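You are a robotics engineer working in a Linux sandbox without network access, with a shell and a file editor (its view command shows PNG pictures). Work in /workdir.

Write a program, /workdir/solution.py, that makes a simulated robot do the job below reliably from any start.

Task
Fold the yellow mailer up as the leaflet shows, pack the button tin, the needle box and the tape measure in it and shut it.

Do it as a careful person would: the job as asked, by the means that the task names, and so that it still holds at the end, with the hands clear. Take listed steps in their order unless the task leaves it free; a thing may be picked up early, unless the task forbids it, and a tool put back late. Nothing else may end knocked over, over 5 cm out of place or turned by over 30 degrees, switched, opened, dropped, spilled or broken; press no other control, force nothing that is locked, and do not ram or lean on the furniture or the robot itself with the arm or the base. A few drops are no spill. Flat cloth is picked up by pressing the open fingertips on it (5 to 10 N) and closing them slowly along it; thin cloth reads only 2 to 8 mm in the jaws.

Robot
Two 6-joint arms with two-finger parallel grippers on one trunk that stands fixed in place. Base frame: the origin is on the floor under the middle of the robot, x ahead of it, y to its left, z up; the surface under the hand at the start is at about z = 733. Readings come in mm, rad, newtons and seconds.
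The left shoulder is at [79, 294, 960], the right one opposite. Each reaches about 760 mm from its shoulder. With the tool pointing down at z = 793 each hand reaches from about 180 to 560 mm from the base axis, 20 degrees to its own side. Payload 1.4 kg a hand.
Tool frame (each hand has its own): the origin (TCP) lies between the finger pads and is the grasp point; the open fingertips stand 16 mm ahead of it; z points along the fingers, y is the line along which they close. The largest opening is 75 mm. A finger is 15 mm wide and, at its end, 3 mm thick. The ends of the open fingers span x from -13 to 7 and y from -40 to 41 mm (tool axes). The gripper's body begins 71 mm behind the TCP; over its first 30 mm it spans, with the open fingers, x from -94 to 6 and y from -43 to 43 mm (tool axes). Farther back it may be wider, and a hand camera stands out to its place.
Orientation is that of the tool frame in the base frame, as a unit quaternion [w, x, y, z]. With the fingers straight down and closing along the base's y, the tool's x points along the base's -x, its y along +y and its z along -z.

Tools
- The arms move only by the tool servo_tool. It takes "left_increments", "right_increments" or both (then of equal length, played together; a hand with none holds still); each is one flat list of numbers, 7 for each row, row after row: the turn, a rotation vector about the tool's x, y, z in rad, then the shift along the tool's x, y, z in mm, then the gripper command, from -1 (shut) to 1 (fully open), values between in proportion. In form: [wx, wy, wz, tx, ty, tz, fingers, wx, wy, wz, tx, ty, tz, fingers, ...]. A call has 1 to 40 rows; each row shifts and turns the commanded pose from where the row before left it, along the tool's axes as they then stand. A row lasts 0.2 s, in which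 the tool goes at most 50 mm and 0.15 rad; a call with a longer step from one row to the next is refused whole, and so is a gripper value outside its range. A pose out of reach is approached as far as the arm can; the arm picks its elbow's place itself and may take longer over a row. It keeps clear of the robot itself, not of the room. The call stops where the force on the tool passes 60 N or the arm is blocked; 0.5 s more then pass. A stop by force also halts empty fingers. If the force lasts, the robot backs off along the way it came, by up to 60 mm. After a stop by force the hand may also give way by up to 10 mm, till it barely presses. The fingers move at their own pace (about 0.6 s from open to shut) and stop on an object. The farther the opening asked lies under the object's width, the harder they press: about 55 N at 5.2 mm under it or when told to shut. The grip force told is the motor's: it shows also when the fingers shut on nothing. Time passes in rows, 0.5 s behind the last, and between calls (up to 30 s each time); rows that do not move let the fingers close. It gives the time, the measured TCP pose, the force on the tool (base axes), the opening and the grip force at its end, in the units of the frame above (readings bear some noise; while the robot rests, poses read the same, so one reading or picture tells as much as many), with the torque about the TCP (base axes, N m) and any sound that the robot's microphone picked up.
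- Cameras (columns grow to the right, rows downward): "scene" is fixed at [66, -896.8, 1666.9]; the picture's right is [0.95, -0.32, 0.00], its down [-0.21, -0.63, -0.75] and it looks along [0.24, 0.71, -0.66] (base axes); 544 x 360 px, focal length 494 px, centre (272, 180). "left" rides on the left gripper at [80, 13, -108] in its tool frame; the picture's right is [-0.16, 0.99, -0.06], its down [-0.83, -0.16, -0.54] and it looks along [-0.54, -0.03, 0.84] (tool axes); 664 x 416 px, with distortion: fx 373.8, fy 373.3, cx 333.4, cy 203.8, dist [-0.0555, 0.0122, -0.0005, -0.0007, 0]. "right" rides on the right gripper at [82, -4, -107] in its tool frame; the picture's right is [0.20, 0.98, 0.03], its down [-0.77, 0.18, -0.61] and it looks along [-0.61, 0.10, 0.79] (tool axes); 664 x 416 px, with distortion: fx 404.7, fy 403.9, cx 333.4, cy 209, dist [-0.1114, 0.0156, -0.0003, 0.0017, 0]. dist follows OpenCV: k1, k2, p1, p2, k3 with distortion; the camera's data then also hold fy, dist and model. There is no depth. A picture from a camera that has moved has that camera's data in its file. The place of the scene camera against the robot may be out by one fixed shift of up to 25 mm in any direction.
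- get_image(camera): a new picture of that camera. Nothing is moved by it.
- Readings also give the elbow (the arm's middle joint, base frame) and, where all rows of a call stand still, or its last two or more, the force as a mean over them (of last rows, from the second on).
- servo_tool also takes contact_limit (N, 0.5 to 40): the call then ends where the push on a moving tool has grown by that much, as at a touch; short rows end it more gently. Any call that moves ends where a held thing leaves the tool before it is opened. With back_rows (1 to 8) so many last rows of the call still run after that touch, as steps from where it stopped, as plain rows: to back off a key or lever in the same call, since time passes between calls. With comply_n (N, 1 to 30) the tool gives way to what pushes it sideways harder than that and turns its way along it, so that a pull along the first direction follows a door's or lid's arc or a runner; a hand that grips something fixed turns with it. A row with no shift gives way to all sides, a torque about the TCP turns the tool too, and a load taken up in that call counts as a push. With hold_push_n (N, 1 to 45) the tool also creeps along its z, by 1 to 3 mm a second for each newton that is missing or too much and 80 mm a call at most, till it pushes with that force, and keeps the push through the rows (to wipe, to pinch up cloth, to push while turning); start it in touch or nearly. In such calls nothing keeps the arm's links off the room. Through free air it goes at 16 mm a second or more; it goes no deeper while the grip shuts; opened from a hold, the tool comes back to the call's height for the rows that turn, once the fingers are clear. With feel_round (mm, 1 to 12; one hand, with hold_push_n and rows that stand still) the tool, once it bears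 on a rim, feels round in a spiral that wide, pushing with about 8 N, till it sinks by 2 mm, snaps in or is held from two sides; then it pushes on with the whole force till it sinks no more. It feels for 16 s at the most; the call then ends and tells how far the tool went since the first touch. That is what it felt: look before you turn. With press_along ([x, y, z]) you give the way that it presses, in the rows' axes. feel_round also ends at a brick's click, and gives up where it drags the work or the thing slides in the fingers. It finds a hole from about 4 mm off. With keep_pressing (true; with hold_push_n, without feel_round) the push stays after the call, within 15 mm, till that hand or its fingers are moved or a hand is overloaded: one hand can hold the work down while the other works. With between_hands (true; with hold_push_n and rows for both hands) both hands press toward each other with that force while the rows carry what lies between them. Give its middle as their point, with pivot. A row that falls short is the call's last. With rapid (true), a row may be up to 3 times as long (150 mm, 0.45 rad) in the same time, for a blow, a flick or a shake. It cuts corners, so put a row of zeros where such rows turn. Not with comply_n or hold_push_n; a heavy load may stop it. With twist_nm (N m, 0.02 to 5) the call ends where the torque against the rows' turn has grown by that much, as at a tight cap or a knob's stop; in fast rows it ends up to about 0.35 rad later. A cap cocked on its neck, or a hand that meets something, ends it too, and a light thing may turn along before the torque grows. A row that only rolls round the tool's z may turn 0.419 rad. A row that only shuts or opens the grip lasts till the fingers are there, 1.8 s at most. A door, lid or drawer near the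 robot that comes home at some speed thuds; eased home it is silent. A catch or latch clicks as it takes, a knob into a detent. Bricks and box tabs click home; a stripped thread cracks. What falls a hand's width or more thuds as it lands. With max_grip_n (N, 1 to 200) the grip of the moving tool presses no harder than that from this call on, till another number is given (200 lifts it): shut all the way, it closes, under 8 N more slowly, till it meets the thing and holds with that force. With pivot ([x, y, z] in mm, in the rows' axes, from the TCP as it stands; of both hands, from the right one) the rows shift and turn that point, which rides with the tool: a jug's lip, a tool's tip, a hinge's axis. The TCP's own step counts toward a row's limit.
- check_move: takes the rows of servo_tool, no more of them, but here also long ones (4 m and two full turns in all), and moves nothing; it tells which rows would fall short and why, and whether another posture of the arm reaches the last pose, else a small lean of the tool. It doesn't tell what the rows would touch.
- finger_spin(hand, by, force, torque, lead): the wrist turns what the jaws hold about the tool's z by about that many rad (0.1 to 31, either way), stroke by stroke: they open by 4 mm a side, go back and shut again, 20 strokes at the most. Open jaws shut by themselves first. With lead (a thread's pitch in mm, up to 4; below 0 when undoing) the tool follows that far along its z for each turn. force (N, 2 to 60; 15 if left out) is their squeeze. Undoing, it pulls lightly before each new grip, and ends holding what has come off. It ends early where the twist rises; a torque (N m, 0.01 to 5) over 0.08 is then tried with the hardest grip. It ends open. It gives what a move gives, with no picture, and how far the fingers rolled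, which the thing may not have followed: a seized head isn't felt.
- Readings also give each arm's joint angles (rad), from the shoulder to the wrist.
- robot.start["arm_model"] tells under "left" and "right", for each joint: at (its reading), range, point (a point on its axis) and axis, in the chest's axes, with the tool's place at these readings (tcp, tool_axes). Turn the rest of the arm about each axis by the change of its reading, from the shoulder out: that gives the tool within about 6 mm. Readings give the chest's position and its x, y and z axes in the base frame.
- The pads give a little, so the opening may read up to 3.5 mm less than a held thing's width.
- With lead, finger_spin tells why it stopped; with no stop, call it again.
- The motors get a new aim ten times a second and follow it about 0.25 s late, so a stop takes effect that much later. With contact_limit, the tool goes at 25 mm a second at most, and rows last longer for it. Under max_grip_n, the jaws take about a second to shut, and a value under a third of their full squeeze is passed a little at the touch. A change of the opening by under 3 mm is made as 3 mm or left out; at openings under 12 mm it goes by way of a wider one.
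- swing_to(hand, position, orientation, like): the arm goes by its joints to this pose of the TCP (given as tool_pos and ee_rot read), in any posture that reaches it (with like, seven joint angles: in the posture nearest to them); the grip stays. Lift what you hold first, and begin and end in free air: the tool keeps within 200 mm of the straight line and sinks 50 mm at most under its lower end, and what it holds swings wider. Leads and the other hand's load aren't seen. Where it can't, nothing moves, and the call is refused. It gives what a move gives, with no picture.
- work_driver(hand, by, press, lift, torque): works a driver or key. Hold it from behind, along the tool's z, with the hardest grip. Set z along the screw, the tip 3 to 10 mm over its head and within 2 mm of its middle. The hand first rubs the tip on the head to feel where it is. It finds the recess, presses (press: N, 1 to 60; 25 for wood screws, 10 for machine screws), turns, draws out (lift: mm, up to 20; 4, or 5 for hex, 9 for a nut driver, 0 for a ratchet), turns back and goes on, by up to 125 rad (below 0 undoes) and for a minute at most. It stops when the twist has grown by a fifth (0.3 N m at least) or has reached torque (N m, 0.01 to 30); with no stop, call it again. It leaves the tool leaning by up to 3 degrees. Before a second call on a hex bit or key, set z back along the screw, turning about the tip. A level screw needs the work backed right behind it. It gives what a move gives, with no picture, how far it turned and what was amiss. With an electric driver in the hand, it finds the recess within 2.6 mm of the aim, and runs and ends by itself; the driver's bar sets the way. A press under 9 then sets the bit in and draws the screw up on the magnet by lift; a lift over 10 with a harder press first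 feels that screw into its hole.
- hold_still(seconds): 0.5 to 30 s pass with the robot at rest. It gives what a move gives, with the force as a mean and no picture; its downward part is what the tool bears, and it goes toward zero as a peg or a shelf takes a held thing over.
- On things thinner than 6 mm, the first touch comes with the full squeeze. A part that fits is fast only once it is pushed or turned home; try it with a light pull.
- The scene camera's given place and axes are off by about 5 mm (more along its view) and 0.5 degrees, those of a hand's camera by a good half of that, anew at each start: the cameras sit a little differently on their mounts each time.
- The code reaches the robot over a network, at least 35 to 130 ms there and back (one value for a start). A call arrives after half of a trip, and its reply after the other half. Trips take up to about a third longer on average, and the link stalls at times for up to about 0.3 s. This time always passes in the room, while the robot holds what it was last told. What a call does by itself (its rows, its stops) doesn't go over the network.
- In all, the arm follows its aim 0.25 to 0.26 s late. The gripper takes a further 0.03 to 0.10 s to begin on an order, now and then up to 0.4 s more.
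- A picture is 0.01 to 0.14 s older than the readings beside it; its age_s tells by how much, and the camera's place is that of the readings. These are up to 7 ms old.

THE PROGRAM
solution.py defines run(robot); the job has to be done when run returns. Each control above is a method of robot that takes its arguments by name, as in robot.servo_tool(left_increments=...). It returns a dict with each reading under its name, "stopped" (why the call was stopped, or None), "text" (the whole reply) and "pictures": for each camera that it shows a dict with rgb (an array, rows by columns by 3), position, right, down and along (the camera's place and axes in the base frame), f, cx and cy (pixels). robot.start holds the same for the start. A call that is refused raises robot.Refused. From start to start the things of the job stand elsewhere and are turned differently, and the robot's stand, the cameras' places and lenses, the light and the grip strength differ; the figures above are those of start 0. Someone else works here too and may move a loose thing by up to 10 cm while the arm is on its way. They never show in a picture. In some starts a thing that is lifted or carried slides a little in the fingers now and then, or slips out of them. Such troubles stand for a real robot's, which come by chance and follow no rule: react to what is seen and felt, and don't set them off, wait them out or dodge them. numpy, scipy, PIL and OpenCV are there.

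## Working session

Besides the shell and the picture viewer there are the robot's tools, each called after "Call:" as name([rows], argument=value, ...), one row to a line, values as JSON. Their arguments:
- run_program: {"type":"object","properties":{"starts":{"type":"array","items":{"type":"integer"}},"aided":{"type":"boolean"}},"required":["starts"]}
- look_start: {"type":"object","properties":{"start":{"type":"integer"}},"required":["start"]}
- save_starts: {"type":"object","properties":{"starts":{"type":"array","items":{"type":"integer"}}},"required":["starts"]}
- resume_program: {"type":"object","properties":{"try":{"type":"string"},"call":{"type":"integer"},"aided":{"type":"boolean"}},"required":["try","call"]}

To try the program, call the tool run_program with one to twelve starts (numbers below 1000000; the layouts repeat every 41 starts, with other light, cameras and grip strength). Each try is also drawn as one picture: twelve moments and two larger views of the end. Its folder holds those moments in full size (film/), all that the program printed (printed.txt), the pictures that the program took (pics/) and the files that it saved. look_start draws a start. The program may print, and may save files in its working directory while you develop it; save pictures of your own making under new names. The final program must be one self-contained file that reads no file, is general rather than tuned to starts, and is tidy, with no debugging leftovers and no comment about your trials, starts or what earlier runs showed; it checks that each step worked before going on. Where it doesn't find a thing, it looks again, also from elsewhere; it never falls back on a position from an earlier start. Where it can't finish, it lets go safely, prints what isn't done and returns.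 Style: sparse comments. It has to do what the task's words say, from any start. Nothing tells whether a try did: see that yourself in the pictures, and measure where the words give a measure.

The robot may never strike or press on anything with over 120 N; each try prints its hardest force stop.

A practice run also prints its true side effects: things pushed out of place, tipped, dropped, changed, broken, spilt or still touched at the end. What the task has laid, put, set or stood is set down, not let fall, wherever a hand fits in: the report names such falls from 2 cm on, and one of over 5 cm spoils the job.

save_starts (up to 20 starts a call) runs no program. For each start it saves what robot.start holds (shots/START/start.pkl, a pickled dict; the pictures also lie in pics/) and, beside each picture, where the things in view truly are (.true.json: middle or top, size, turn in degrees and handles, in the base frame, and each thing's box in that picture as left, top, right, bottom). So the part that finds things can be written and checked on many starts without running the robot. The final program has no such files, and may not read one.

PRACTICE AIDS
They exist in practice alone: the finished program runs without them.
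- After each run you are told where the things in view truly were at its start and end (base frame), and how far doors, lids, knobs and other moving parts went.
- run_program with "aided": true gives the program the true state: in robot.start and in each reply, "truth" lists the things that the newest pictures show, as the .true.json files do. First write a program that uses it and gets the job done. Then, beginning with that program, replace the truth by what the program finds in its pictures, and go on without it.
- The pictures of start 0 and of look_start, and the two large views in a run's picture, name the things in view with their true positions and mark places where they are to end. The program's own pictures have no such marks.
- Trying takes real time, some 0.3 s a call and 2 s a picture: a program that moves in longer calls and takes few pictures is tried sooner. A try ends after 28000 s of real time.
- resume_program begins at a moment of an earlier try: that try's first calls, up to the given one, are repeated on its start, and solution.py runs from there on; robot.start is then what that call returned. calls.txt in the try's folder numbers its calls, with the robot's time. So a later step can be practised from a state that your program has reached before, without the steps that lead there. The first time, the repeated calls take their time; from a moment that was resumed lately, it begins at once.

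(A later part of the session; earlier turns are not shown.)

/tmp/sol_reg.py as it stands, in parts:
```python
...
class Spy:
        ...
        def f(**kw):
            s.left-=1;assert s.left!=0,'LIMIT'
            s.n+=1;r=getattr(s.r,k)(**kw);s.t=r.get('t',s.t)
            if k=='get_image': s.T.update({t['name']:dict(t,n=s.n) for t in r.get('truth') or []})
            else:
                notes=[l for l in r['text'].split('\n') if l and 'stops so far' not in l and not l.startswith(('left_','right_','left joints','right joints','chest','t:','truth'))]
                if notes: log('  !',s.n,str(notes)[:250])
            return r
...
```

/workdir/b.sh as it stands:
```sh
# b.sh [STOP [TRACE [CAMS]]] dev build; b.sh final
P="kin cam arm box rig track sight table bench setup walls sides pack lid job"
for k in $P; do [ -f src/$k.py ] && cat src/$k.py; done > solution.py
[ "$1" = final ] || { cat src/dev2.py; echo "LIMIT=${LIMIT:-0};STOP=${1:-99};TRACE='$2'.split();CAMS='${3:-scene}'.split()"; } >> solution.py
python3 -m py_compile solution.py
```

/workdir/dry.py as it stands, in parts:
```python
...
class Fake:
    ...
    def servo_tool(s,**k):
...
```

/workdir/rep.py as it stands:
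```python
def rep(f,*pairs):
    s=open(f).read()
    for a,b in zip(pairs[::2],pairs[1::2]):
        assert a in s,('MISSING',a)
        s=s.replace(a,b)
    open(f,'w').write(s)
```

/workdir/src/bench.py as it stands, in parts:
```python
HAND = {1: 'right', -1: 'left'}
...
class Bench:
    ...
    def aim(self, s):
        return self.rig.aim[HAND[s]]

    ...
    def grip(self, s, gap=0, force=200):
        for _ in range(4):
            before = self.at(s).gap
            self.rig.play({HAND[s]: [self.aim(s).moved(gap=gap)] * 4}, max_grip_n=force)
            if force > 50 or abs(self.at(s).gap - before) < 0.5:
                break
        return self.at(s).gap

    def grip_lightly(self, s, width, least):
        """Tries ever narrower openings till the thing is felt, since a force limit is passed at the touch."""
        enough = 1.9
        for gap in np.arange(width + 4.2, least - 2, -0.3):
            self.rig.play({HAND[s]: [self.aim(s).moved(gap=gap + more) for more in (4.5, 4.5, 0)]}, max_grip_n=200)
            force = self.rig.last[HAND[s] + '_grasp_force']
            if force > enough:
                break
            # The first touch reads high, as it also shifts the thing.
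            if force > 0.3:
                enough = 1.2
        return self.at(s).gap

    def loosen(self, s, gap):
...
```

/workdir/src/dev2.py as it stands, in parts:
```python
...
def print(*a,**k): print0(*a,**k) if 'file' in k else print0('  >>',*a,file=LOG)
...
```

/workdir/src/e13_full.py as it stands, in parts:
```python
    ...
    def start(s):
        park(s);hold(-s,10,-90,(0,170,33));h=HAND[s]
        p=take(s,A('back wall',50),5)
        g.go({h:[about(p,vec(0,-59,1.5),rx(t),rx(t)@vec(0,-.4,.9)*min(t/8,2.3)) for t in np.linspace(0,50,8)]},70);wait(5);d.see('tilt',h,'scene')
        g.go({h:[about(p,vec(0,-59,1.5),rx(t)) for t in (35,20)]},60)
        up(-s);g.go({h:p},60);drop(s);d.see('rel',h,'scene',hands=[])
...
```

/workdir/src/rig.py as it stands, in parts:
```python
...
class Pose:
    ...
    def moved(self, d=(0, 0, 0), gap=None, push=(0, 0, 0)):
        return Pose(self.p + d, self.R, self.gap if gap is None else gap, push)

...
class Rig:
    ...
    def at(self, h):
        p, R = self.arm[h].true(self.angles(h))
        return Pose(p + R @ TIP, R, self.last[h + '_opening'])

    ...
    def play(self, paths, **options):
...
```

View /workdir/pics/m.png

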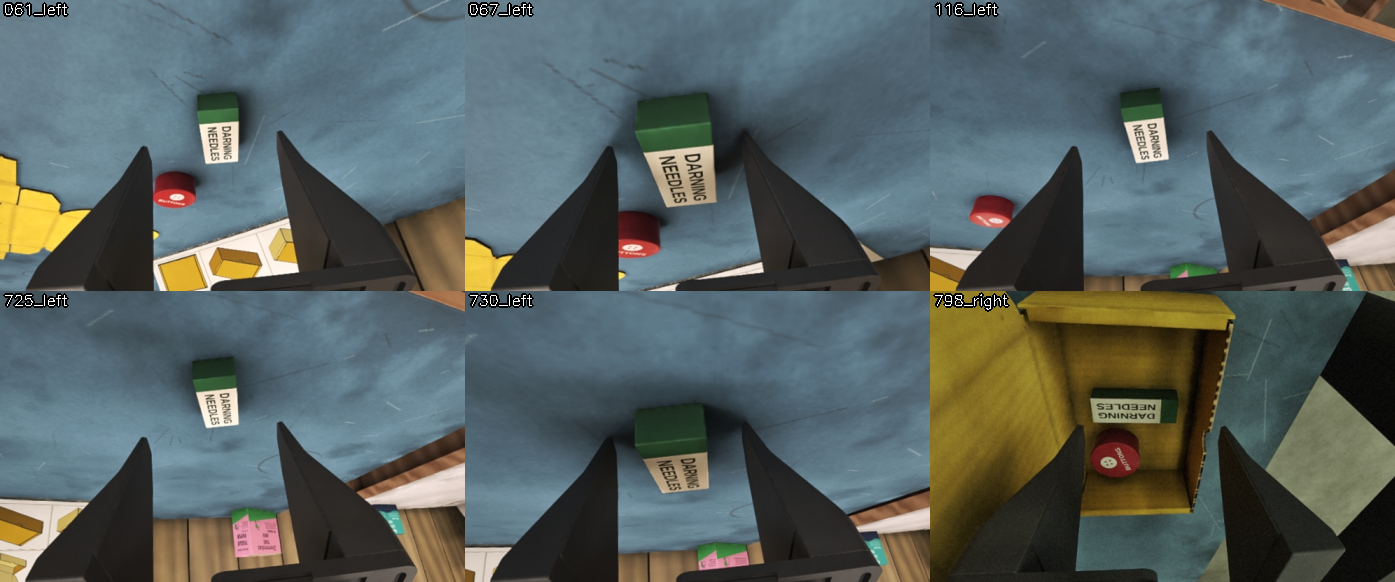

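```bash
cd /workdir && cat > solution.py <<'E'
import numpy as np
def run(robot):
    s=robot.start;t=s['t']
    for i in range(30):
        gap=38.2-0.3*i
        rows=[]
        for more in (4.5,4.5,0): rows+=[0,0,0,0,0,0,(gap+more)/37.5-1]
        r=robot.servo_tool(left_increments=rows,max_grip_n=200)
        print('%.1f:%.1f/%.1f(%.1f)'%(gap,r['left_opening'],r['left_grasp_force'],r['t']-t),end=' ');t=r['t']
E
grep -n "def send" -A40 src/rig.py
```

```text
115:    def send(self, orders, options):
116-        """Plays the first of these orders; gives those that are left."""
117-        orders, sent, done = self.paced(orders), dict(self.sent), 40
118-        idle = {h: self.read(h) for h in HANDS if h not in orders}
119-        rows = {h + '_increments': [float(x) for pose in poses[:done] for x in self.row(h, pose)]
120-                for h, poses in orders.items()}
121-        try:
122-            self.hear(self.robot.servo_tool(**rows, **options))
123-        except self.robot.Refused as why:
124-            self.sent = sent
125-            raise Trouble(str(why))
126-        stopped, short = self.last['stopped'], re.search(r'(left|right) hand out of reach.*?row\D*(\d+).*', self.last['text'])
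127-        if short and not stopped:
128-            for h, poses in orders.items():
129-                before, last = [Pose(*sent[h]), *poses][int(short[2]) - 1:][:2]
130-                end = before.toward(last, 0.5 if h == short[1] else 1)
131-                self.sent[h] = end.p, end.R
132-            self.adrift |= set(orders)
133-            if "robot's body" in short[0] and np.linalg.norm(self.aim[short[1]].push) < 8:
134-                self.chest = CHEST + 15
135-            raise Trouble(short[0])
136-        if stopped:
137-            self.sent, self.adrift = {h: idle.get(h, self.read(h)) for h in HANDS}, set(HANDS)
138-            if not self.holds() or 'left the tool' not in stopped:
139-                raise Trouble('a move was cut short: %s' % stopped)
140-            # A stop also takes the push off the hand that holds the work.
141-            done = int(stopped.split('row')[1].split()[0])
142-            count = max(map(len, orders.values()))
143-            orders = {h: orders.get(h, [Pose(*sent[h], self.aim[h].gap)] * count) for h in HANDS}
144-            orders = {h: poses + poses[-1:] for h, poses in orders.items()}
145-        return {h: poses[done:] for h, poses in orders.items()}
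146-
147-    def play(self, paths, **options):
148-        gaps = {h: self.aim[h].gap for h in HANDS}
149-        try:
150-            orders = {h: [self.command(h, pose) for pose in path] for h, path in paths.items()}
151-            while all(orders.values()):
152-                orders = self.send(orders, options)
153-        except Trouble:
154-            for h in self.adrift.union(paths):
155-                self.adopt(h, gaps[h] if h in self.carried or not gaps[h] else self.last[h + '_opening'])
```

Call:
resume_program(try="168_start120", call=676)

```text
start 120: the program ran to its end; ended at 1116 s after 30 calls; force stops 0; side effects: mk needles broken; the hand isn't clear of mk needles; picture: runs/171_start120/film.png
truly, at the start (base frame, mm): yellow mailer middle [373.0, -48.0, 729.0], turned -87.0 degrees; button tin middle [579.0, 210.0, 740.0], turned 8.0 degrees; yellow mailer inside top [377.0, -48.0, 731.0], turned -87.0 degrees; needle box middle [559.0, 324.0, 737.0], turned -50.0 degrees; tape measure middle [541.0, -204.0, 737.0], turned 99.0 degrees; yellow mailer front wall middle [287.0, -52.0, 729.0], turned to 0.0 degrees (shut 90.0, open 0.0); yellow mailer right front ear middle [293.0, -173.0, 729.0], turned to -0.0 degrees (shut 90.0, open 0.0); yellow mailer right outer wall middle [379.0, -174.0, 729.0], turned to -0.0 degrees (shut 90.0, open 0.0); yellow mailer right wall top middle [380.0, -205.0, 729.0], turned to 0.0 degrees (shut 90.0, open 0.0); yellow mailer back wall middle [460.0, -44.0, 729.0], turned to -0.0 degrees (shut 90.0, open 0.0); yellow mailer right back ear middle [464.0, -165.0, 729.0], turned to 0.0 degrees (shut 90.0, open 0.0); yellow mailer right inner wall middle [381.0, -235.0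, 729.0], turned to 0.0 degrees (shut 90.0, open 0.0); yellow mailer left front ear middle [283.0, 69.0, 729.0], turned to -0.0 degrees (shut 90.0, open 0.0); yellow mailer left outer wall middle [368.0, 78.0, 729.0], turned to -0.0 degrees (shut 90.0, open 0.0); yellow mailer left wall top middle [366.0, 108.0, 729.0], turned to 0.0 degrees (shut 90.0, open 0.0); yellow mailer left back ear middle [453.0, 76.0, 729.0], turned to 0.0 degrees (shut 90.0, open 0.0)
truly, at the end (base frame, mm): yellow mailer middle [422.0, -4.0, 729.0], turned -89.0 degrees; button tin middle [441.0, 46.0, 743.0], turned -71.0 degrees; yellow mailer inside top [426.0, -4.0, 731.0], turned -89.0 degrees; needle box middle [403.0, 383.0, 737.0], turned 16.0 degrees; tape measure middle [412.0, -387.0, 737.0], turned 73.0 degrees; yellow mailer left outer wall middle [420.0, 94.0, 757.0], turned to 89.5 degrees (shut 90.0, open 0.0); yellow mailer left wall top middle [420.0, 91.0, 784.0], turned to 94.6 degrees (shut 90.0, open 0.0); yellow mailer left lid wing middle [482.0, 104.0, 843.0], turned to 0.0 degrees (shut 90.0, open 0.0); yellow mailer right lid wing middle [485.0, -111.0, 843.0], turned to 0.0 degrees (shut 90.0, open 0.0); yellow mailer right wall top middle [423.0, -100.0, 784.0], turned to 93.3 degrees (shut 90.0, open 0.0); yellow mailer right outer wall middle [423.0, -103.0, 757.0], turned to 89.5 degrees (shut 90.0, open 0.0); yellow mailer right inner wall middle [423.0, -96.0, 757.0], turned to 86.0 degrees (shut 90.0, open 0.0); yellow mailer front wall middle [362.0, -5.0, 757.0], turned to 89.4 degrees (shut 90.0, open 0.0); yellow mailer back wall middle [481.0, -4.0, 757.0], turned to 89.3 degrees (shut 90.0, open 0.0); yellow mailer tuck flap middle [487.0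, -4.0, 923.0], turned to -0.0 degrees (shut 90.0, open 0.0); yellow mailer lid middle [483.0, -4.0, 842.0], turned to -1.5 degrees (shut 90.0, open 0.0)
truly, parts that move: yellow mailer front wall turns from 90 (shut) to 0 (open) degrees: 0 at the start, 0 to 89.4 on the way, 89.4 at the end; yellow mailer right front ear turns from 90 (shut) to 0 (open) degrees: -0 at the start, -0 to -0 on the way, -0 at the end; yellow mailer right outer wall turns from 90 (shut) to 0 (open) degrees: -0 at the start, -0 to 89.5 on the way, 89.5 at the end; yellow mailer right wall top turns from 90 (shut) to 0 (open) degrees: 0 at the start, 0 to 93.3 on the way, 93.3 at the end; yellow mailer back wall turns from 90 (shut) to 0 (open) degrees: -0 at the start, -0 to 89.3 on the way, 89.3 at the end; yellow mailer right back ear turns from 90 (shut) to 0 (open) degrees: 0 at the start, 0 to 0 on the way, 0 at the end; yellow mailer right inner wall turns from 90 (shut) to 0 (open) degrees: 0 at the start, 0 to 86 on the way, 86 at the end; yellow mailer left front ear turns from 90 (shut) to 0 (open) degrees: -0 at the start, -0 to -0 on the way, -0 at the end
38.2:38.0/0.0(1.4) 37.9:38.0/0.1(1.6) 37.6:38.0/0.0(1.4) 37.3:37.0/0.0(1.4) 37.0:37.0/0.1(1.6) 36.7:37.0/0.1(1.5) 36.4:36.0/0.1(1.7) 36.1:36.0/0.1(1.8) 35.8:36.0/0.1(1.6) 35.5:35.0/0.1(1.2) 35.2:35.0/0.1(1.6) 34.9:35.0/0.1(1.4) 34.6:35.0/0.1(1.4) 34.3:34.0/0.1(1.4) 34.0:34.0/0.0(1.6) 33.7:34.0/0.1(1.4) 33.4:33.0/0.1(1.4) 33.1:33.0/0.1(1.3) 32.8:33.0/0.0(1.6) 32.5:32.0/0.0(1.4) 32.2:32.0/0.1(1.6) 31.9:32.0/0.0(1.2) 31.6:32.0/0.0(1.2) 31.3:31.3/1.7(1.4) 31.0:30.8/0.1(2.3) 30.7:30.8/0.1(1.4) 30.4:30.8/0.1(1.6) 30.1:29.8/0.1(1.4) 29.8:29.8/0.0(1.6) 29.5:29.8/0.1(1.5)
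```

```bash
cd /workdir && cp keep/final3.py solution.py
```

```text
(no output)
```

```bash
cd /workdir && cat > solution.py <<'E'
import numpy as np
def run(robot):
    T=[robot.start['t']]
    def g(h,*gaps):
        rows=[]
        for gap in gaps: rows+=[0,0,0,0,0,0,gap/37.5-1]
        r=robot.servo_tool(**{h+'_increments':rows},max_grip_n=200)
        print('%s:%.1f/%.1f(%.1f)'%(','.join('%.2f'%x for x in gaps),r[h+'_opening'],r[h+'_grasp_force'],r['t']-T[0]),end=' ');T[0]=r['t']
        return r[h+'_opening']
    o=g('right',60)
    for d in (.4,.6,.8,1.1,1.4,1.7,2.4,4.4,4.6): o=g('right',o-d)
    print('\nfirst')
    g('left',38.2);o=g('left',35.8,35.8,31.3)
    print('\nsafe')
    w=g('left',o+4);o=g('left',w-4.7)
    for k in range(3):
        w=g('left',o+4);o=g('left',w-3.7)
    print('\nsafe in one call')
    for k in range(8):
        o=g('left',o+4,o+4,o-.7 if o>30.75 else o+.3)
    print('\ndanger')
    for k in range(6):
        w=g('left',o+4);o=g('left',w-4.42)
E
```

```text
(no output)
```

Call:
resume_program(try="168_start120", call=676)

```text
start 120: the program ran to its end; ended at 1113 s after 40 calls; force stops 0; side effects: mk needles broken; the hand isn't clear of mk needles; picture: runs/172_start120/film.png
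truly, at the start (base frame, mm): yellow mailer middle [373.0, -48.0, 729.0], turned -87.0 degrees; button tin middle [579.0, 210.0, 740.0], turned 8.0 degrees; yellow mailer inside top [377.0, -48.0, 731.0], turned -87.0 degrees; needle box middle [559.0, 324.0, 737.0], turned -50.0 degrees; tape measure middle [541.0, -204.0, 737.0], turned 99.0 degrees; yellow mailer front wall middle [287.0, -52.0, 729.0], turned to 0.0 degrees (shut 90.0, open 0.0); yellow mailer right front ear middle [293.0, -173.0, 729.0], turned to -0.0 degrees (shut 90.0, open 0.0); yellow mailer right outer wall middle [379.0, -174.0, 729.0], turned to -0.0 degrees (shut 90.0, open 0.0); yellow mailer right wall top middle [380.0, -205.0, 729.0], turned to 0.0 degrees (shut 90.0, open 0.0); yellow mailer back wall middle [460.0, -44.0, 729.0], turned to -0.0 degrees (shut 90.0, open 0.0); yellow mailer right back ear middle [464.0, -165.0, 729.0], turned to 0.0 degrees (shut 90.0, open 0.0); yellow mailer right inner wall middle [381.0, -235.0, 729.0], turned to 0.0 degrees (shut 90.0, open 0.0); yellow mailer left front ear middle [283.0, 69.0, 729.0], turned to -0.0 degrees (shut 90.0, open 0.0); yellow mailer left outer wall middle [368.0, 78.0, 729.0], turned to -0.0 degrees (shut 90.0, open 0.0); yellow mailer left wall top middle [366.0, 108.0, 729.0], turned to 0.0 degrees (shut 90.0, open 0.0); yellow mailer left back ear middle [453.0, 76.0, 729.0], turned to 0.0 degrees (shut 90.0, open 0.0)
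truly, at the end (base frame, mm): yellow mailer middle [422.0, -4.0, 729.0], turned -89.0 degrees; button tin middle [441.0, 46.0, 743.0], turned -71.0 degrees; yellow mailer inside top [426.0, -4.0, 731.0], turned -89.0 degrees; needle box middle [403.0, 383.0, 737.0], turned 17.0 degrees; tape measure middle [412.0, -387.0, 737.0], turned 73.0 degrees; yellow mailer left outer wall middle [420.0, 94.0, 757.0], turned to 89.5 degrees (shut 90.0, open 0.0); yellow mailer left wall top middle [420.0, 91.0, 784.0], turned to 94.6 degrees (shut 90.0, open 0.0); yellow mailer left lid wing middle [482.0, 104.0, 843.0], turned to 0.0 degrees (shut 90.0, open 0.0); yellow mailer right lid wing middle [485.0, -111.0, 843.0], turned to 0.0 degrees (shut 90.0, open 0.0); yellow mailer right wall top middle [423.0, -100.0, 784.0], turned to 93.3 degrees (shut 90.0, open 0.0); yellow mailer right outer wall middle [423.0, -103.0, 757.0], turned to 89.5 degrees (shut 90.0, open 0.0); yellow mailer right inner wall middle [423.0, -96.0, 757.0], turned to 86.0 degrees (shut 90.0, open 0.0); yellow mailer front wall middle [362.0, -5.0, 757.0], turned to 89.4 degrees (shut 90.0, open 0.0); yellow mailer back wall middle [481.0, -4.0, 757.0], turned to 89.3 degrees (shut 90.0, open 0.0); yellow mailer tuck flap middle [487.0, -4.0, 923.0], turned to -0.0 degrees (shut 90.0, open 0.0); yellow mailer lid middle [483.0, -4.0, 842.0], turned to -1.5 degrees (shut 90.0, open 0.0)
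truly, parts that move: yellow mailer front wall turns from 90 (shut) to 0 (open) degrees: 0 at the start, 0 to 89.4 on the way, 89.4 at the end; yellow mailer right front ear turns from 90 (shut) to 0 (open) degrees: -0 at the start, -0 to -0 on the way, -0 at the end; yellow mailer right outer wall turns from 90 (shut) to 0 (open) degrees: -0 at the start, -0 to 89.5 on the way, 89.5 at the end; yellow mailer right wall top turns from 90 (shut) to 0 (open) degrees: 0 at the start, 0 to 93.3 on the way, 93.3 at the end; yellow mailer back wall turns from 90 (shut) to 0 (open) degrees: -0 at the start, -0 to 89.3 on the way, 89.3 at the end; yellow mailer right back ear turns from 90 (shut) to 0 (open) degrees: 0 at the start, 0 to 0 on the way, 0 at the end; yellow mailer right inner wall turns from 90 (shut) to 0 (open) degrees: 0 at the start, 0 to 86 on the way, 86 at the end; yellow mailer left front ear turns from 90 (shut) to 0 (open) degrees: -0 at the start, -0 to -0 on the way, -0 at the end
60.00:59.5/0.1(1.0) 59.10:59.5/0.0(0.8) 58.90:59.5/0.0(0.8) 58.70:59.5/0.0(0.8) 58.40:59.5/0.1(0.7) 58.10:59.5/0.0(0.8) 57.80:59.5/0.0(0.8) 57.10:56.5/0.0(1.3) 52.10:52.5/0.1(1.0) 47.90:47.5/0.1(0.8) 
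first
38.20:38.0/0.0(1.0) 35.80,35.80,31.30:31.3/2.0(1.2) 
safe
35.30:35.3/0.1(1.0) 30.60:31.0/3.9(1.0) 35.00:35.0/0.0(0.8) 31.30:31.3/1.4(0.8) 35.30:35.3/0.0(1.0) 31.60:31.5/0.8(1.3) 35.50:35.5/0.1(0.9) 31.80:31.5/0.3(1.3) 
safe in one call
35.50,35.50,30.80:31.1/2.9(1.4) 35.10,35.10,30.40:30.9/4.4(1.4) 34.90,34.90,30.20:30.9/4.8(1.2) 34.90,34.90,30.20:30.8/5.6(1.2) 34.80,34.80,30.10:30.8/6.0(1.2) 34.80,34.80,30.10:30.8/5.3(1.4) 34.80,34.80,30.10:30.8/5.3(1.4) 34.80,34.80,30.10:30.8/6.0(1.4) 
danger
34.80:34.8/0.0(1.3) 30.38:30.0/8.9(1.0) 34.00:34.0/0.0(0.8) 29.58:29.9/0.1(1.1) 33.90:33.9/0.0(0.8) 29.48:29.9/0.1(1.0) 33.90:33.9/0.1(1.0) 29.48:29.9/0.1(0.9) 33.90:33.9/0.0(1.0) 29.48:29.9/0.1(1.0) 33.90:33.9/0.1(0.8) 29.48:29.9/0.0(1.0)
```

```bash
cd /workdir && cp solution.py /tmp/probe2.py; cp keep/final3.py solution.py
```

```text
(no output)
```

```bash
cd /workdir && grep -n "def holds" -A6 src/rig.py; grep -n "def at" -A8 src/rig.py; grep -n "def row" -A12 src/rig.py; grep -n "def paced" -A22 src/rig.py; python3 - <<'E'
from rep import rep
rep('src/bench.py','''        enough = 1.9
        for gap in np.arange(width + 4.2, least - 2, -0.3):
            self.rig.play({HAND[s]: [self.aim(s).moved(gap=gap + more) for more in (4.5, 4.5, 0)]}, max_grip_n=200)
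            force = self.rig.last[HAND[s] + '_grasp_force']
            if force > enough:
                break
            # The first touch reads high, as it also shifts the thing.
            if force > 0.3:
                enough = 1.2
        return self.at(s).gap
''','''        gap = width + 5
        for _ in range(40):
            # The jaws go by whole millimetres, and jerk on if they touch while short of the opening asked.
            gap = self.grip(s, self.grip(s, gap + 4) - 4.67)
            if gap < least or self.rig.last[HAND[s] + '_grasp_force'] > 2.3:
                break
        return gap
''')
E
sh b.sh final; diff solution.py keep/final3.py; cp solution.py keep/final4.py
cat > solution.py <<'E'
import numpy as np
def run(robot):
    T=[robot.start['t']]
    def g(gap,z=0,show=True):
        r=robot.servo_tool(left_increments=[0,0,0,0,0,z,gap/37.5-1]*4,max_grip_n=200)
        if show: print('%.2f:%.1f/%.1f(%.1f)'%(gap,r['left_opening'],r['left_grasp_force'],r['t']-T[0]),end=' ')
        T[0]=r['t']
        return r['left_opening'],r['left_grasp_force']
    gap=35
    for k in range(6):
        for _ in range(9):
            ask=g(gap+4,show=False)[0]-4.67
            gap,f=g(ask)
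            if f>2.3: break
        if k in (0,5): g(ask,-8);g(ask,8)
        print();gap+=2
E
```

```text
56:    def holds(self):
57-        return all(self.last[h + '_opening'] > 0.75 * width and self.last[h + '_grasp_force'] > 0.35
58-                   for h, width in self.carried.items())
59-
60-    def adopt(self, h, gap):
61-        self.lead[h] = np.zeros(6)
62-        self.q[h], self.aim[h] = self.angles(h), self.at(h).moved(gap=gap)
52:    def at(self, h):
53-        p, R = self.arm[h].true(self.angles(h))
54-        return Pose(p + R @ TIP, R, self.last[h + '_opening'])
55-
56-    def holds(self):
57-        return all(self.last[h + '_opening'] > 0.75 * width and self.last[h + '_grasp_force'] > 0.35
58-                   for h, width in self.carried.items())
59-
60-    def adopt(self, h, gap):
97:    def row(self, h, pose):
98-        """The step to a pose. It is rounded here, so that rounding on the way to the robot cannot add up."""
99-        p, R = self.sent[h]
100-        spin, shift = np.round(turn_of(R.T @ pose.R), 3), np.round(R.T @ (pose.p - p), 1)
101-        self.sent[h] = p + R @ shift, R @ turn(spin)
102-        return [*spin, *shift, np.clip(pose.gap / 37.5 - 1, -1, 1)]
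103-
104-    def paced(self, orders):
105-        """The same orders, with steps put in where they lie more than a row apart."""
106-        steps = {h: [Pose(*self.sent[h])] for h in orders}
107-        for poses in zip(*orders.values()):
108-            legs = {h: (steps[h][-1], pose) for h, pose in zip(orders, poses)}
109-            n = int(max(max(np.linalg.norm(b.p - a.p) / 48, np.linalg.norm(turn_of(a.R.T @ b.R)) / 0.145)
104:    def paced(self, orders):
105-        """The same orders, with steps put in where they lie more than a row apart."""
106-        steps = {h: [Pose(*self.sent[h])] for h in orders}
107-        for poses in zip(*orders.values()):
108-            legs = {h: (steps[h][-1], pose) for h, pose in zip(orders, poses)}
109-            n = int(max(max(np.linalg.norm(b.p - a.p) / 48, np.linalg.norm(turn_of(a.R.T @ b.R)) / 0.145)
110-                        for a, b in legs.values())) + 1
111-            for h, (a, b) in legs.items():
112-                steps[h] += [a.toward(b, (k + 1) / n).moved(gap=b.gap) for k in range(n)]
113-        return {h: poses[1:] for h, poses in steps.items()}
114-
115-    def send(self, orders, options):
116-        """Plays the first of these orders; gives those that are left."""
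117-        orders, sent, done = self.paced(orders), dict(self.sent), 40
118-        idle = {h: self.read(h) for h in HANDS if h not in orders}
119-        rows = {h + '_increments': [float(x) for pose in poses[:done] for x in self.row(h, pose)]
120-                for h, poses in orders.items()}
121-        try:
122-            self.hear(self.robot.servo_tool(**rows, **options))
123-        except self.robot.Refused as why:
124-            self.sent = sent
125-            raise Trouble(str(why))
126-        stopped, short = self.last['stopped'], re.search(r'(left|right) hand out of reach.*?row\D*(\d+).*', self.last['text'])
970,974c970,974
<         gap = width + 5
<         for _ in range(40):
<             # The jaws go by whole millimetres, and jerk on if they touch while short of the opening asked.
<             gap = self.grip(s, self.grip(s, gap + 4) - 4.67)
<             if gap < least or self.rig.last[HAND[s] + '_grasp_force'] > 2.3:
---
>         enough = 1.9
>         for gap in np.arange(width + 4.2, least - 2, -0.3):
>             self.rig.play({HAND[s]: [self.aim(s).moved(gap=gap + more) for more in (4.5, 4.5, 0)]}, max_grip_n=200)
>             force = self.rig.last[HAND[s] + '_grasp_force']
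>             if force > enough:
976c976,979
<         return gap
---
>             # The first touch reads high, as it also shifts the thing.
>             if force > 0.3:
>                 enough = 1.2
>         return self.at(s).gap
```

Call:
resume_program(try="168_start120", call=676)

```text
start 120: the program ran to its end; ended at 1137 s after 44 calls; force stops 0; side effects: mk needles is still touched; picture: runs/173_start120/film.png
truly, at the start (base frame, mm): yellow mailer middle [373.0, -48.0, 729.0], turned -87.0 degrees; button tin middle [579.0, 210.0, 740.0], turned 8.0 degrees; yellow mailer inside top [377.0, -48.0, 731.0], turned -87.0 degrees; needle box middle [559.0, 324.0, 737.0], turned -50.0 degrees; tape measure middle [541.0, -204.0, 737.0], turned 99.0 degrees; yellow mailer front wall middle [287.0, -52.0, 729.0], turned to 0.0 degrees (shut 90.0, open 0.0); yellow mailer right front ear middle [293.0, -173.0, 729.0], turned to -0.0 degrees (shut 90.0, open 0.0); yellow mailer right outer wall middle [379.0, -174.0, 729.0], turned to -0.0 degrees (shut 90.0, open 0.0); yellow mailer right wall top middle [380.0, -205.0, 729.0], turned to 0.0 degrees (shut 90.0, open 0.0); yellow mailer back wall middle [460.0, -44.0, 729.0], turned to -0.0 degrees (shut 90.0, open 0.0); yellow mailer right back ear middle [464.0, -165.0, 729.0], turned to 0.0 degrees (shut 90.0, open 0.0); yellow mailer right inner wall middle [381.0, -235.0, 729.0], turned to 0.0 degrees (shut 90.0, open 0.0); yellow mailer left front ear middle [283.0, 69.0, 729.0], turned to -0.0 degrees (shut 90.0, open 0.0); yellow mailer left outer wall middle [368.0, 78.0, 729.0], turned to -0.0 degrees (shut 90.0, open 0.0); yellow mailer left wall top middle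 [366.0, 108.0, 729.0], turned to 0.0 degrees (shut 90.0, open 0.0); yellow mailer left back ear middle [453.0, 76.0, 729.0], turned to 0.0 degrees (shut 90.0, open 0.0)
truly, at the end (base frame, mm): yellow mailer middle [422.0, -4.0, 729.0], turned -89.0 degrees; button tin middle [441.0, 46.0, 743.0], turned -71.0 degrees; yellow mailer inside top [426.0, -4.0, 731.0], turned -89.0 degrees; needle box middle [399.0, 382.0, 737.0], turned 16.0 degrees; tape measure middle [412.0, -387.0, 737.0], turned 73.0 degrees; yellow mailer left outer wall middle [420.0, 94.0, 757.0], turned to 89.5 degrees (shut 90.0, open 0.0); yellow mailer left wall top middle [420.0, 91.0, 784.0], turned to 94.6 degrees (shut 90.0, open 0.0); yellow mailer left lid wing middle [482.0, 104.0, 843.0], turned to 0.0 degrees (shut 90.0, open 0.0); yellow mailer right lid wing middle [485.0, -111.0, 843.0], turned to 0.0 degrees (shut 90.0, open 0.0); yellow mailer right wall top middle [423.0, -100.0, 784.0], turned to 93.3 degrees (shut 90.0, open 0.0); yellow mailer right outer wall middle [423.0, -103.0, 757.0], turned to 89.5 degrees (shut 90.0, open 0.0); yellow mailer right inner wall middle [423.0, -96.0, 757.0], turned to 86.0 degrees (shut 90.0, open 0.0); yellow mailer front wall middle [362.0, -5.0, 757.0], turned to 89.4 degrees (shut 90.0, open 0.0); yellow mailer back wall middle [481.0, -4.0, 757.0], turned to 89.3 degrees (shut 90.0, open 0.0); yellow mailer tuck flap middle [487.0, -4.0, 923.0], turned to -0.0 degrees (shut 90.0, open 0.0); yellow mailer lid middle [483.0, -4.0, 842.0], turned to -1.5 degrees (shut 90.0, open 0.0)
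truly, parts that move: yellow mailer front wall turns from 90 (shut) to 0 (open) degrees: 0 at the start, 0 to 89.4 on the way, 89.4 at the end; yellow mailer right front ear turns from 90 (shut) to 0 (open) degrees: -0 at the start, -0 to -0 on the way, -0 at the end; yellow mailer right outer wall turns from 90 (shut) to 0 (open) degrees: -0 at the start, -0 to 89.5 on the way, 89.5 at the end; yellow mailer right wall top turns from 90 (shut) to 0 (open) degrees: 0 at the start, 0 to 93.3 on the way, 93.3 at the end; yellow mailer back wall turns from 90 (shut) to 0 (open) degrees: -0 at the start, -0 to 89.3 on the way, 89.3 at the end; yellow mailer right back ear turns from 90 (shut) to 0 (open) degrees: 0 at the start, 0 to 0 on the way, 0 at the end; yellow mailer right inner wall turns from 90 (shut) to 0 (open) degrees: 0 at the start, 0 to 86 on the way, 86 at the end; yellow mailer left front ear turns from 90 (shut) to 0 (open) degrees: -0 at the start, -0 to -0 on the way, -0 at the end
34.33:34.0/0.1(1.4) 33.33:33.0/0.0(1.6) 32.33:32.0/0.1(1.5) 31.33:31.3/1.5(1.6) 30.63:31.0/4.2(1.4) 30.63:31.0/3.9(1.4) 30.63:31.0/4.0(1.4) 
32.33:32.0/0.0(1.4) 31.33:31.3/1.9(1.5) 30.63:31.0/4.2(1.6) 
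32.33:32.0/0.0(1.4) 31.33:31.3/2.2(1.4) 30.63:31.0/3.7(1.8) 
32.33:32.0/0.0(1.5) 31.33:31.3/1.8(1.6) 30.63:31.0/4.2(1.4) 
32.33:32.0/0.0(1.4) 31.33:31.3/1.6(1.4) 30.63:31.0/4.0(1.6) 
32.33:32.0/0.1(1.6) 31.33:31.3/2.0(1.6) 30.63:31.0/4.1(1.4) 30.63:31.0/4.1(1.4) 30.63:31.0/3.5(1.4)
```

```bash
cd /workdir && cp keep/final4.py solution.py
```

```text
(no output)
```

```bash
cd /workdir && cmp solution.py keep/final4.py && rm -rf keep/src6 && cp -r src keep/src6 && python3 -m py_compile solution.py && tail -5 solution.py
```

```text
    steps = job.steps()
    for i, (_, *step) in enumerate(steps):
        if not job.perform(*step):
            return print('not done:', ', '.join(name for name, *_ in steps[i:]))
    print('the mailer is folded, packed and shut')
```

Call:
run_program(starts=[130,131,132,133,134,135,136,137,138,139,140,141])

```text
start 130: the program ran to its end; ended at 1937 s after 1173 calls; force stops 0; side effects: none; picture: runs/174_start130/film.png
truly, at the start (base frame, mm): yellow mailer middle [553.0, -67.0, 728.0], turned 76.0 degrees; button tin middle [671.0, -401.0, 738.0], turned -22.0 degrees; yellow mailer inside top [549.0, -66.0, 729.0], turned 76.0 degrees; needle box middle [584.0, 292.0, 736.0], turned -95.0 degrees; tape measure middle [413.0, 263.0, 736.0], turned -35.0 degrees; yellow mailer left inner wall middle [507.0, -248.0, 728.0], turned to 0.0 degrees (shut 90.0, open 0.0); yellow mailer left wall top middle [514.0, -219.0, 728.0], turned to 0.0 degrees (shut 90.0, open 0.0); yellow mailer left back ear middle [441.0, -163.0, 728.0], turned to 0.0 degrees (shut 90.0, open 0.0); yellow mailer left outer wall middle [522.0, -189.0, 728.0], turned to -0.0 degrees (shut 90.0, open 0.0)
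truly, at the end (base frame, mm): yellow mailer middle [434.0, 77.0, 728.0], turned -94.0 degrees; needle box middle [451.0, 89.0, 739.0], turned 176.0 degrees; yellow mailer left wall top middle [441.0, 172.0, 783.0], turned to 93.4 degrees (shut 90.0, open 0.0); yellow mailer left lid wing middle [437.0, 163.0, 775.0], turned to 92.1 degrees (shut 90.0, open 0.0); yellow mailer left outer wall middle [441.0, 175.0, 756.0], turned to 89.5 degrees (shut 90.0, open 0.0); yellow mailer left inner wall middle [441.0, 168.0, 755.0], turned to 85.8 degrees (shut 90.0, open 0.0); yellow mailer tuck flap middle [379.0, 81.0, 782.0], turned to 99.1 degrees (shut 90.0, open 0.0); yellow mailer lid middle [436.0, 77.0, 795.0], turned to 77.3 degrees (shut 90.0, open 0.0); yellow mailer right wall top middle [427.0, -18.0, 783.0], turned to 92.5 degrees (shut 90.0, open 0.0); yellow mailer front wall middle [375.0, 81.0, 755.0], turned to 89.5 degrees (shut 90.0, open 0.0); yellow mailer right lid wing middle [424.0, -10.0, 775.0], turned to 88.4 degrees (shut 90.0, open 0.0); yellow mailer right outer wall middle [427.0, -21.0, 756.0], turned to 89.5 degrees (shut 90.0, open 0.0); yellow mailer back wall middle [492.0, 73.0, 756.0], turned to 90.8 degrees (shut 90.0, open 0.0)
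truly, parts that move: yellow mailer left inner wall turns from 90 (shut) to 0 (open) degrees: 0 at the start, 0 to 109.1 on the way, 85.8 at the end; yellow mailer left wall top turns from 90 (shut) to 0 (open) degrees: 0 at the start, 0 to 99.5 on the way, 93.4 at the end; yellow mailer left back ear turns from 90 (shut) to 0 (open) degrees: 0 at the start, 0 to 150.5 on the way, 89.5 at the end; yellow mailer left outer wall turns from 90 (shut) to 0 (open) degrees: -0 at the start, -0 to 90.5 on the way, 89.5 at the end; yellow mailer left lid wing turns from 90 (shut) to 0 (open) degrees: 0 at the start, -0.3 to 157.6 on the way, 92.1 at the end; yellow mailer right lid wing turns from 90 (shut) to 0 (open) degrees: 0 at the start, 0 to 151.6 on the way, 88.4 at the end; yellow mailer tuck flap turns from 90 (shut) to 0 (open) degrees: -0 at the start, -1 to 131.1 on the way, 99.1 at the end; yellow mailer lid turns from 90 (shut) to 0 (open) degrees: -0 at the start, -2.4 to 91.5 on the way, 77.3 at the end
trouble: the lid does not stay shut
trouble: the lid does not stay shut
trouble: the lid does not stay shut
not done: shutting the lid

start 131: the program ran to its end; ended at 1429 s after 876 calls; force stops 0; side effects: none; picture: runs/174_start131/film.png
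truly, at the start (base frame, mm): yellow mailer middle [353.0, -96.0, 737.0], turned -76.0 degrees; button tin middle [445.0, 303.0, 748.0], turned 2.0 degrees; yellow mailer inside top [356.0, -95.0, 739.0], turned -76.0 degrees; needle box middle [254.0, 182.0, 746.0], turned -10.0 degrees; tape measure middle [679.0, -266.0, 745.0], turned 151.0 degrees; yellow mailer right outer wall middle [384.0, -218.0, 737.0], turned to -0.0 degrees (shut 90.0, open 0.0); yellow mailer right front ear middle [300.0, -234.0, 737.0], turned to -0.0 degrees (shut 90.0, open 0.0); yellow mailer right wall top middle [391.0, -248.0, 737.0], turned to 0.0 degrees (shut 90.0, open 0.0); yellow mailer right inner wall middle [399.0, -278.0, 737.0], turned to 0.0 degrees (shut 90.0, open 0.0); yellow mailer left inner wall middle [306.0, 85.0, 737.0], turned to 0.0 degrees (shut 90.0, open 0.0); yellow mailer front wall middle [269.0, -117.0, 737.0], turned to 0.0 degrees (shut 90.0, open 0.0); yellow mailer left wall top middle [314.0, 56.0, 737.0], turned to 0.0 degrees (shut 90.0, open 0.0); yellow mailer right back ear middle [465.0, -192.0, 737.0], turned to 0.0 degrees (shut 90.0, open 0.0); yellow mailer left outer wall middle [321.0, 26.0, 737.0], turned to -0.0 degrees (shut 90.0, open 0.0); yellow mailer left back ear middle [405.0, 42.0, 737.0], turned to 0.0 degrees (shut 90.0, open 0.0); yellow mailer back wall middle [437.0, -75.0, 737.0], turned to -0.0 degrees (shut 90.0, open 0.0)
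truly, at the end (base frame, mm): yellow mailer middle [402.0, 16.0, 737.0], turned -86.0 degrees; yellow mailer left wall top middle [396.0, 111.0, 792.0], turned to 93.2 degrees (shut 90.0, open 0.0); yellow mailer right wall top middle [409.0, -79.0, 792.0], turned to 92.8 degrees (shut 90.0, open 0.0); yellow mailer left outer wall middle [396.0, 114.0, 765.0], turned to 89.5 degrees (shut 90.0, open 0.0); yellow mailer right outer wall middle [409.0, -82.0, 765.0], turned to 89.5 degrees (shut 90.0, open 0.0); yellow mailer left lid wing middle [396.0, 103.0, 770.0], turned to 88.9 degrees (shut 90.0, open 0.0); yellow mailer right lid wing middle [408.0, -71.0, 770.0], turned to 88.9 degrees (shut 90.0, open 0.0); yellow mailer left inner wall middle [396.0, 107.0, 765.0], turned to 86.0 degrees (shut 90.0, open 0.0); yellow mailer right inner wall middle [408.0, -75.0, 765.0], turned to 86.5 degrees (shut 90.0, open 0.0); yellow mailer lid middle [403.0, 16.0, 790.0], turned to 91.0 degrees (shut 90.0, open 0.0); yellow mailer front wall middle [343.0, 12.0, 765.0], turned to 89.2 degrees (shut 90.0, open 0.0); yellow mailer back wall middle [460.0, 20.0, 765.0], turned to 91.3 degrees (shut 90.0, open 0.0)
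truly, parts that move: yellow mailer right outer wall turns from 90 (shut) to 0 (open) degrees: -0 at the start, -0 to 90.5 on the way, 89.5 at the end; yellow mailer right front ear turns from 90 (shut) to 0 (open) degrees: -0 at the start, -26.8 to 152.8 on the way, 89.5 at the end; yellow mailer right wall top turns from 90 (shut) to 0 (open) degrees: 0 at the start, 0 to 99.4 on the way, 92.8 at the end; yellow mailer right inner wall turns from 90 (shut) to 0 (open) degrees: 0 at the start, 0 to 103.7 on the way, 86.5 at the end; yellow mailer left inner wall turns from 90 (shut) to 0 (open) degrees: 0 at the start, 0 to 109 on the way, 86 at the end; yellow mailer front wall turns from 90 (shut) to 0 (open) degrees: 0 at the start, 0 to 145.8 on the way, 89.2 at the end; yellow mailer left wall top turns from 90 (shut) to 0 (open) degrees: 0 at the start, 0 to 99.7 on the way, 93.2 at the end; yellow mailer right back ear turns from 90 (shut) to 0 (open) degrees: 0 at the start, 0 to 151.8 on the way, 89.5 at the end
the mailer is folded, packed and shut

start 132: the program ran to its end; ended at 1589 s after 1050 calls; force stops 0; side effects: none; picture: runs/174_start132/film.png
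truly, at the start (base frame, mm): yellow mailer middle [390.0, -35.0, 725.0], turned -81.0 degrees; button tin middle [422.0, 281.0, 736.0], turned -75.0 degrees; yellow mailer inside top [394.0, -35.0, 726.0], turned -81.0 degrees; needle box middle [298.0, 303.0, 733.0], turned -35.0 degrees; tape measure middle [499.0, -330.0, 734.0], turned -57.0 degrees; yellow mailer left inner wall middle [361.0, 149.0, 725.0], turned to 0.0 degrees (shut 90.0, open 0.0); yellow mailer left wall top middle [366.0, 119.0, 725.0], turned to 0.0 degrees (shut 90.0, open 0.0); yellow mailer left front ear middle [287.0, 71.0, 725.0], turned to -0.0 degrees (shut 90.0, open 0.0); yellow mailer left outer wall middle [370.0, 89.0, 725.0], turned to -0.0 degrees (shut 90.0, open 0.0); yellow mailer right front ear middle [325.0, -168.0, 725.0], turned to -0.0 degrees (shut 90.0, open 0.0); yellow mailer front wall middle [305.0, -49.0, 725.0], turned to 0.0 degrees (shut 90.0, open 0.0); yellow mailer right outer wall middle [410.0, -160.0, 725.0], turned to -0.0 degrees (shut 90.0, open 0.0); yellow mailer left back ear middle [455.0, 97.0, 725.0], turned to 0.0 degrees (shut 90.0, open 0.0); yellow mailer right wall top middle [415.0, -190.0, 725.0], turned to 0.0 degrees (shut 90.0, open 0.0); yellow mailer right inner wall middle [419.0, -220.0, 725.0], turned to 0.0 degrees (shut 90.0, open 0.0); yellow mailer right back ear middle [493.0, -142.0, 725.0], turned to 0.0 degrees (shut 90.0, open 0.0)
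truly, at the end (base frame, mm): yellow mailer middle [409.0, -3.0, 725.0], turned -83.0 degrees; yellow mailer left wall top middle [397.0, 92.0, 780.0], turned to 93.2 degrees (shut 90.0, open 0.0); yellow mailer right wall top middle [421.0, -97.0, 780.0], turned to 92.7 degrees (shut 90.0, open 0.0); yellow mailer right front ear middle [388.0, -101.0, 752.0], turned to 89.5 degrees (shut 90.0, open 0.0); yellow mailer left outer wall middle [397.0, 95.0, 753.0], turned to 89.5 degrees (shut 90.0, open 0.0); yellow mailer left lid wing middle [398.0, 84.0, 758.0], turned to 88.9 degrees (shut 90.0, open 0.0); yellow mailer left inner wall middle [398.0, 88.0, 753.0], turned to 86.1 degrees (shut 90.0, open 0.0); yellow mailer right outer wall middle [421.0, -100.0, 753.0], turned to 89.5 degrees (shut 90.0, open 0.0); yellow mailer right lid wing middle [420.0, -89.0, 758.0], turned to 89.0 degrees (shut 90.0, open 0.0); yellow mailer right inner wall middle [420.0, -93.0, 753.0], turned to 86.6 degrees (shut 90.0, open 0.0); yellow mailer lid middle [409.0, -2.0, 778.0], turned to 91.1 degrees (shut 90.0, open 0.0); yellow mailer front wall middle [350.0, -10.0, 752.0], turned to 89.3 degrees (shut 90.0, open 0.0); yellow mailer tuck flap middle [353.0, -9.0, 751.0], turned to 88.4 degrees (shut 90.0, open 0.0); yellow mailer back wall middle [467.0, 5.0, 753.0], turned to 91.2 degrees (shut 90.0, open 0.0)
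truly, parts that move: yellow mailer left inner wall turns from 90 (shut) to 0 (open) degrees: 0 at the start, 0 to 98.7 on the way, 86.1 at the end; yellow mailer left wall top turns from 90 (shut) to 0 (open) degrees: 0 at the start, 0 to 99.5 on the way, 93.2 at the end; yellow mailer left front ear turns from 90 (shut) to 0 (open) degrees: -0 at the start, -30.3 to 160.9 on the way, 89.5 at the end; yellow mailer left outer wall turns from 90 (shut) to 0 (open) degrees: -0 at the start, -0 to 90.5 on the way, 89.5 at the end; yellow mailer right front ear turns from 90 (shut) to 0 (open) degrees: -0 at the start, -30.3 to 156.4 on the way, 89.5 at the end; yellow mailer front wall turns from 90 (shut) to 0 (open) degrees: 0 at the start, 0 to 147.4 on the way, 89.3 at the end; yellow mailer right outer wall turns from 90 (shut) to 0 (open) degrees: -0 at the start, -0 to 90.5 on the way, 89.5 at the end; yellow mailer left back ear turns from 90 (shut) to 0 (open) degrees: 0 at the start, 0 to 151.8 on the way, 89.5 at the end
needle box: it has slipped out
needle box: it has slipped out
the mailer is folded, packed and shut

start 133: the program ran to its end; ended at 1746 s after 1144 calls; force stops 0; side effects: none; picture: runs/174_start133/film.png
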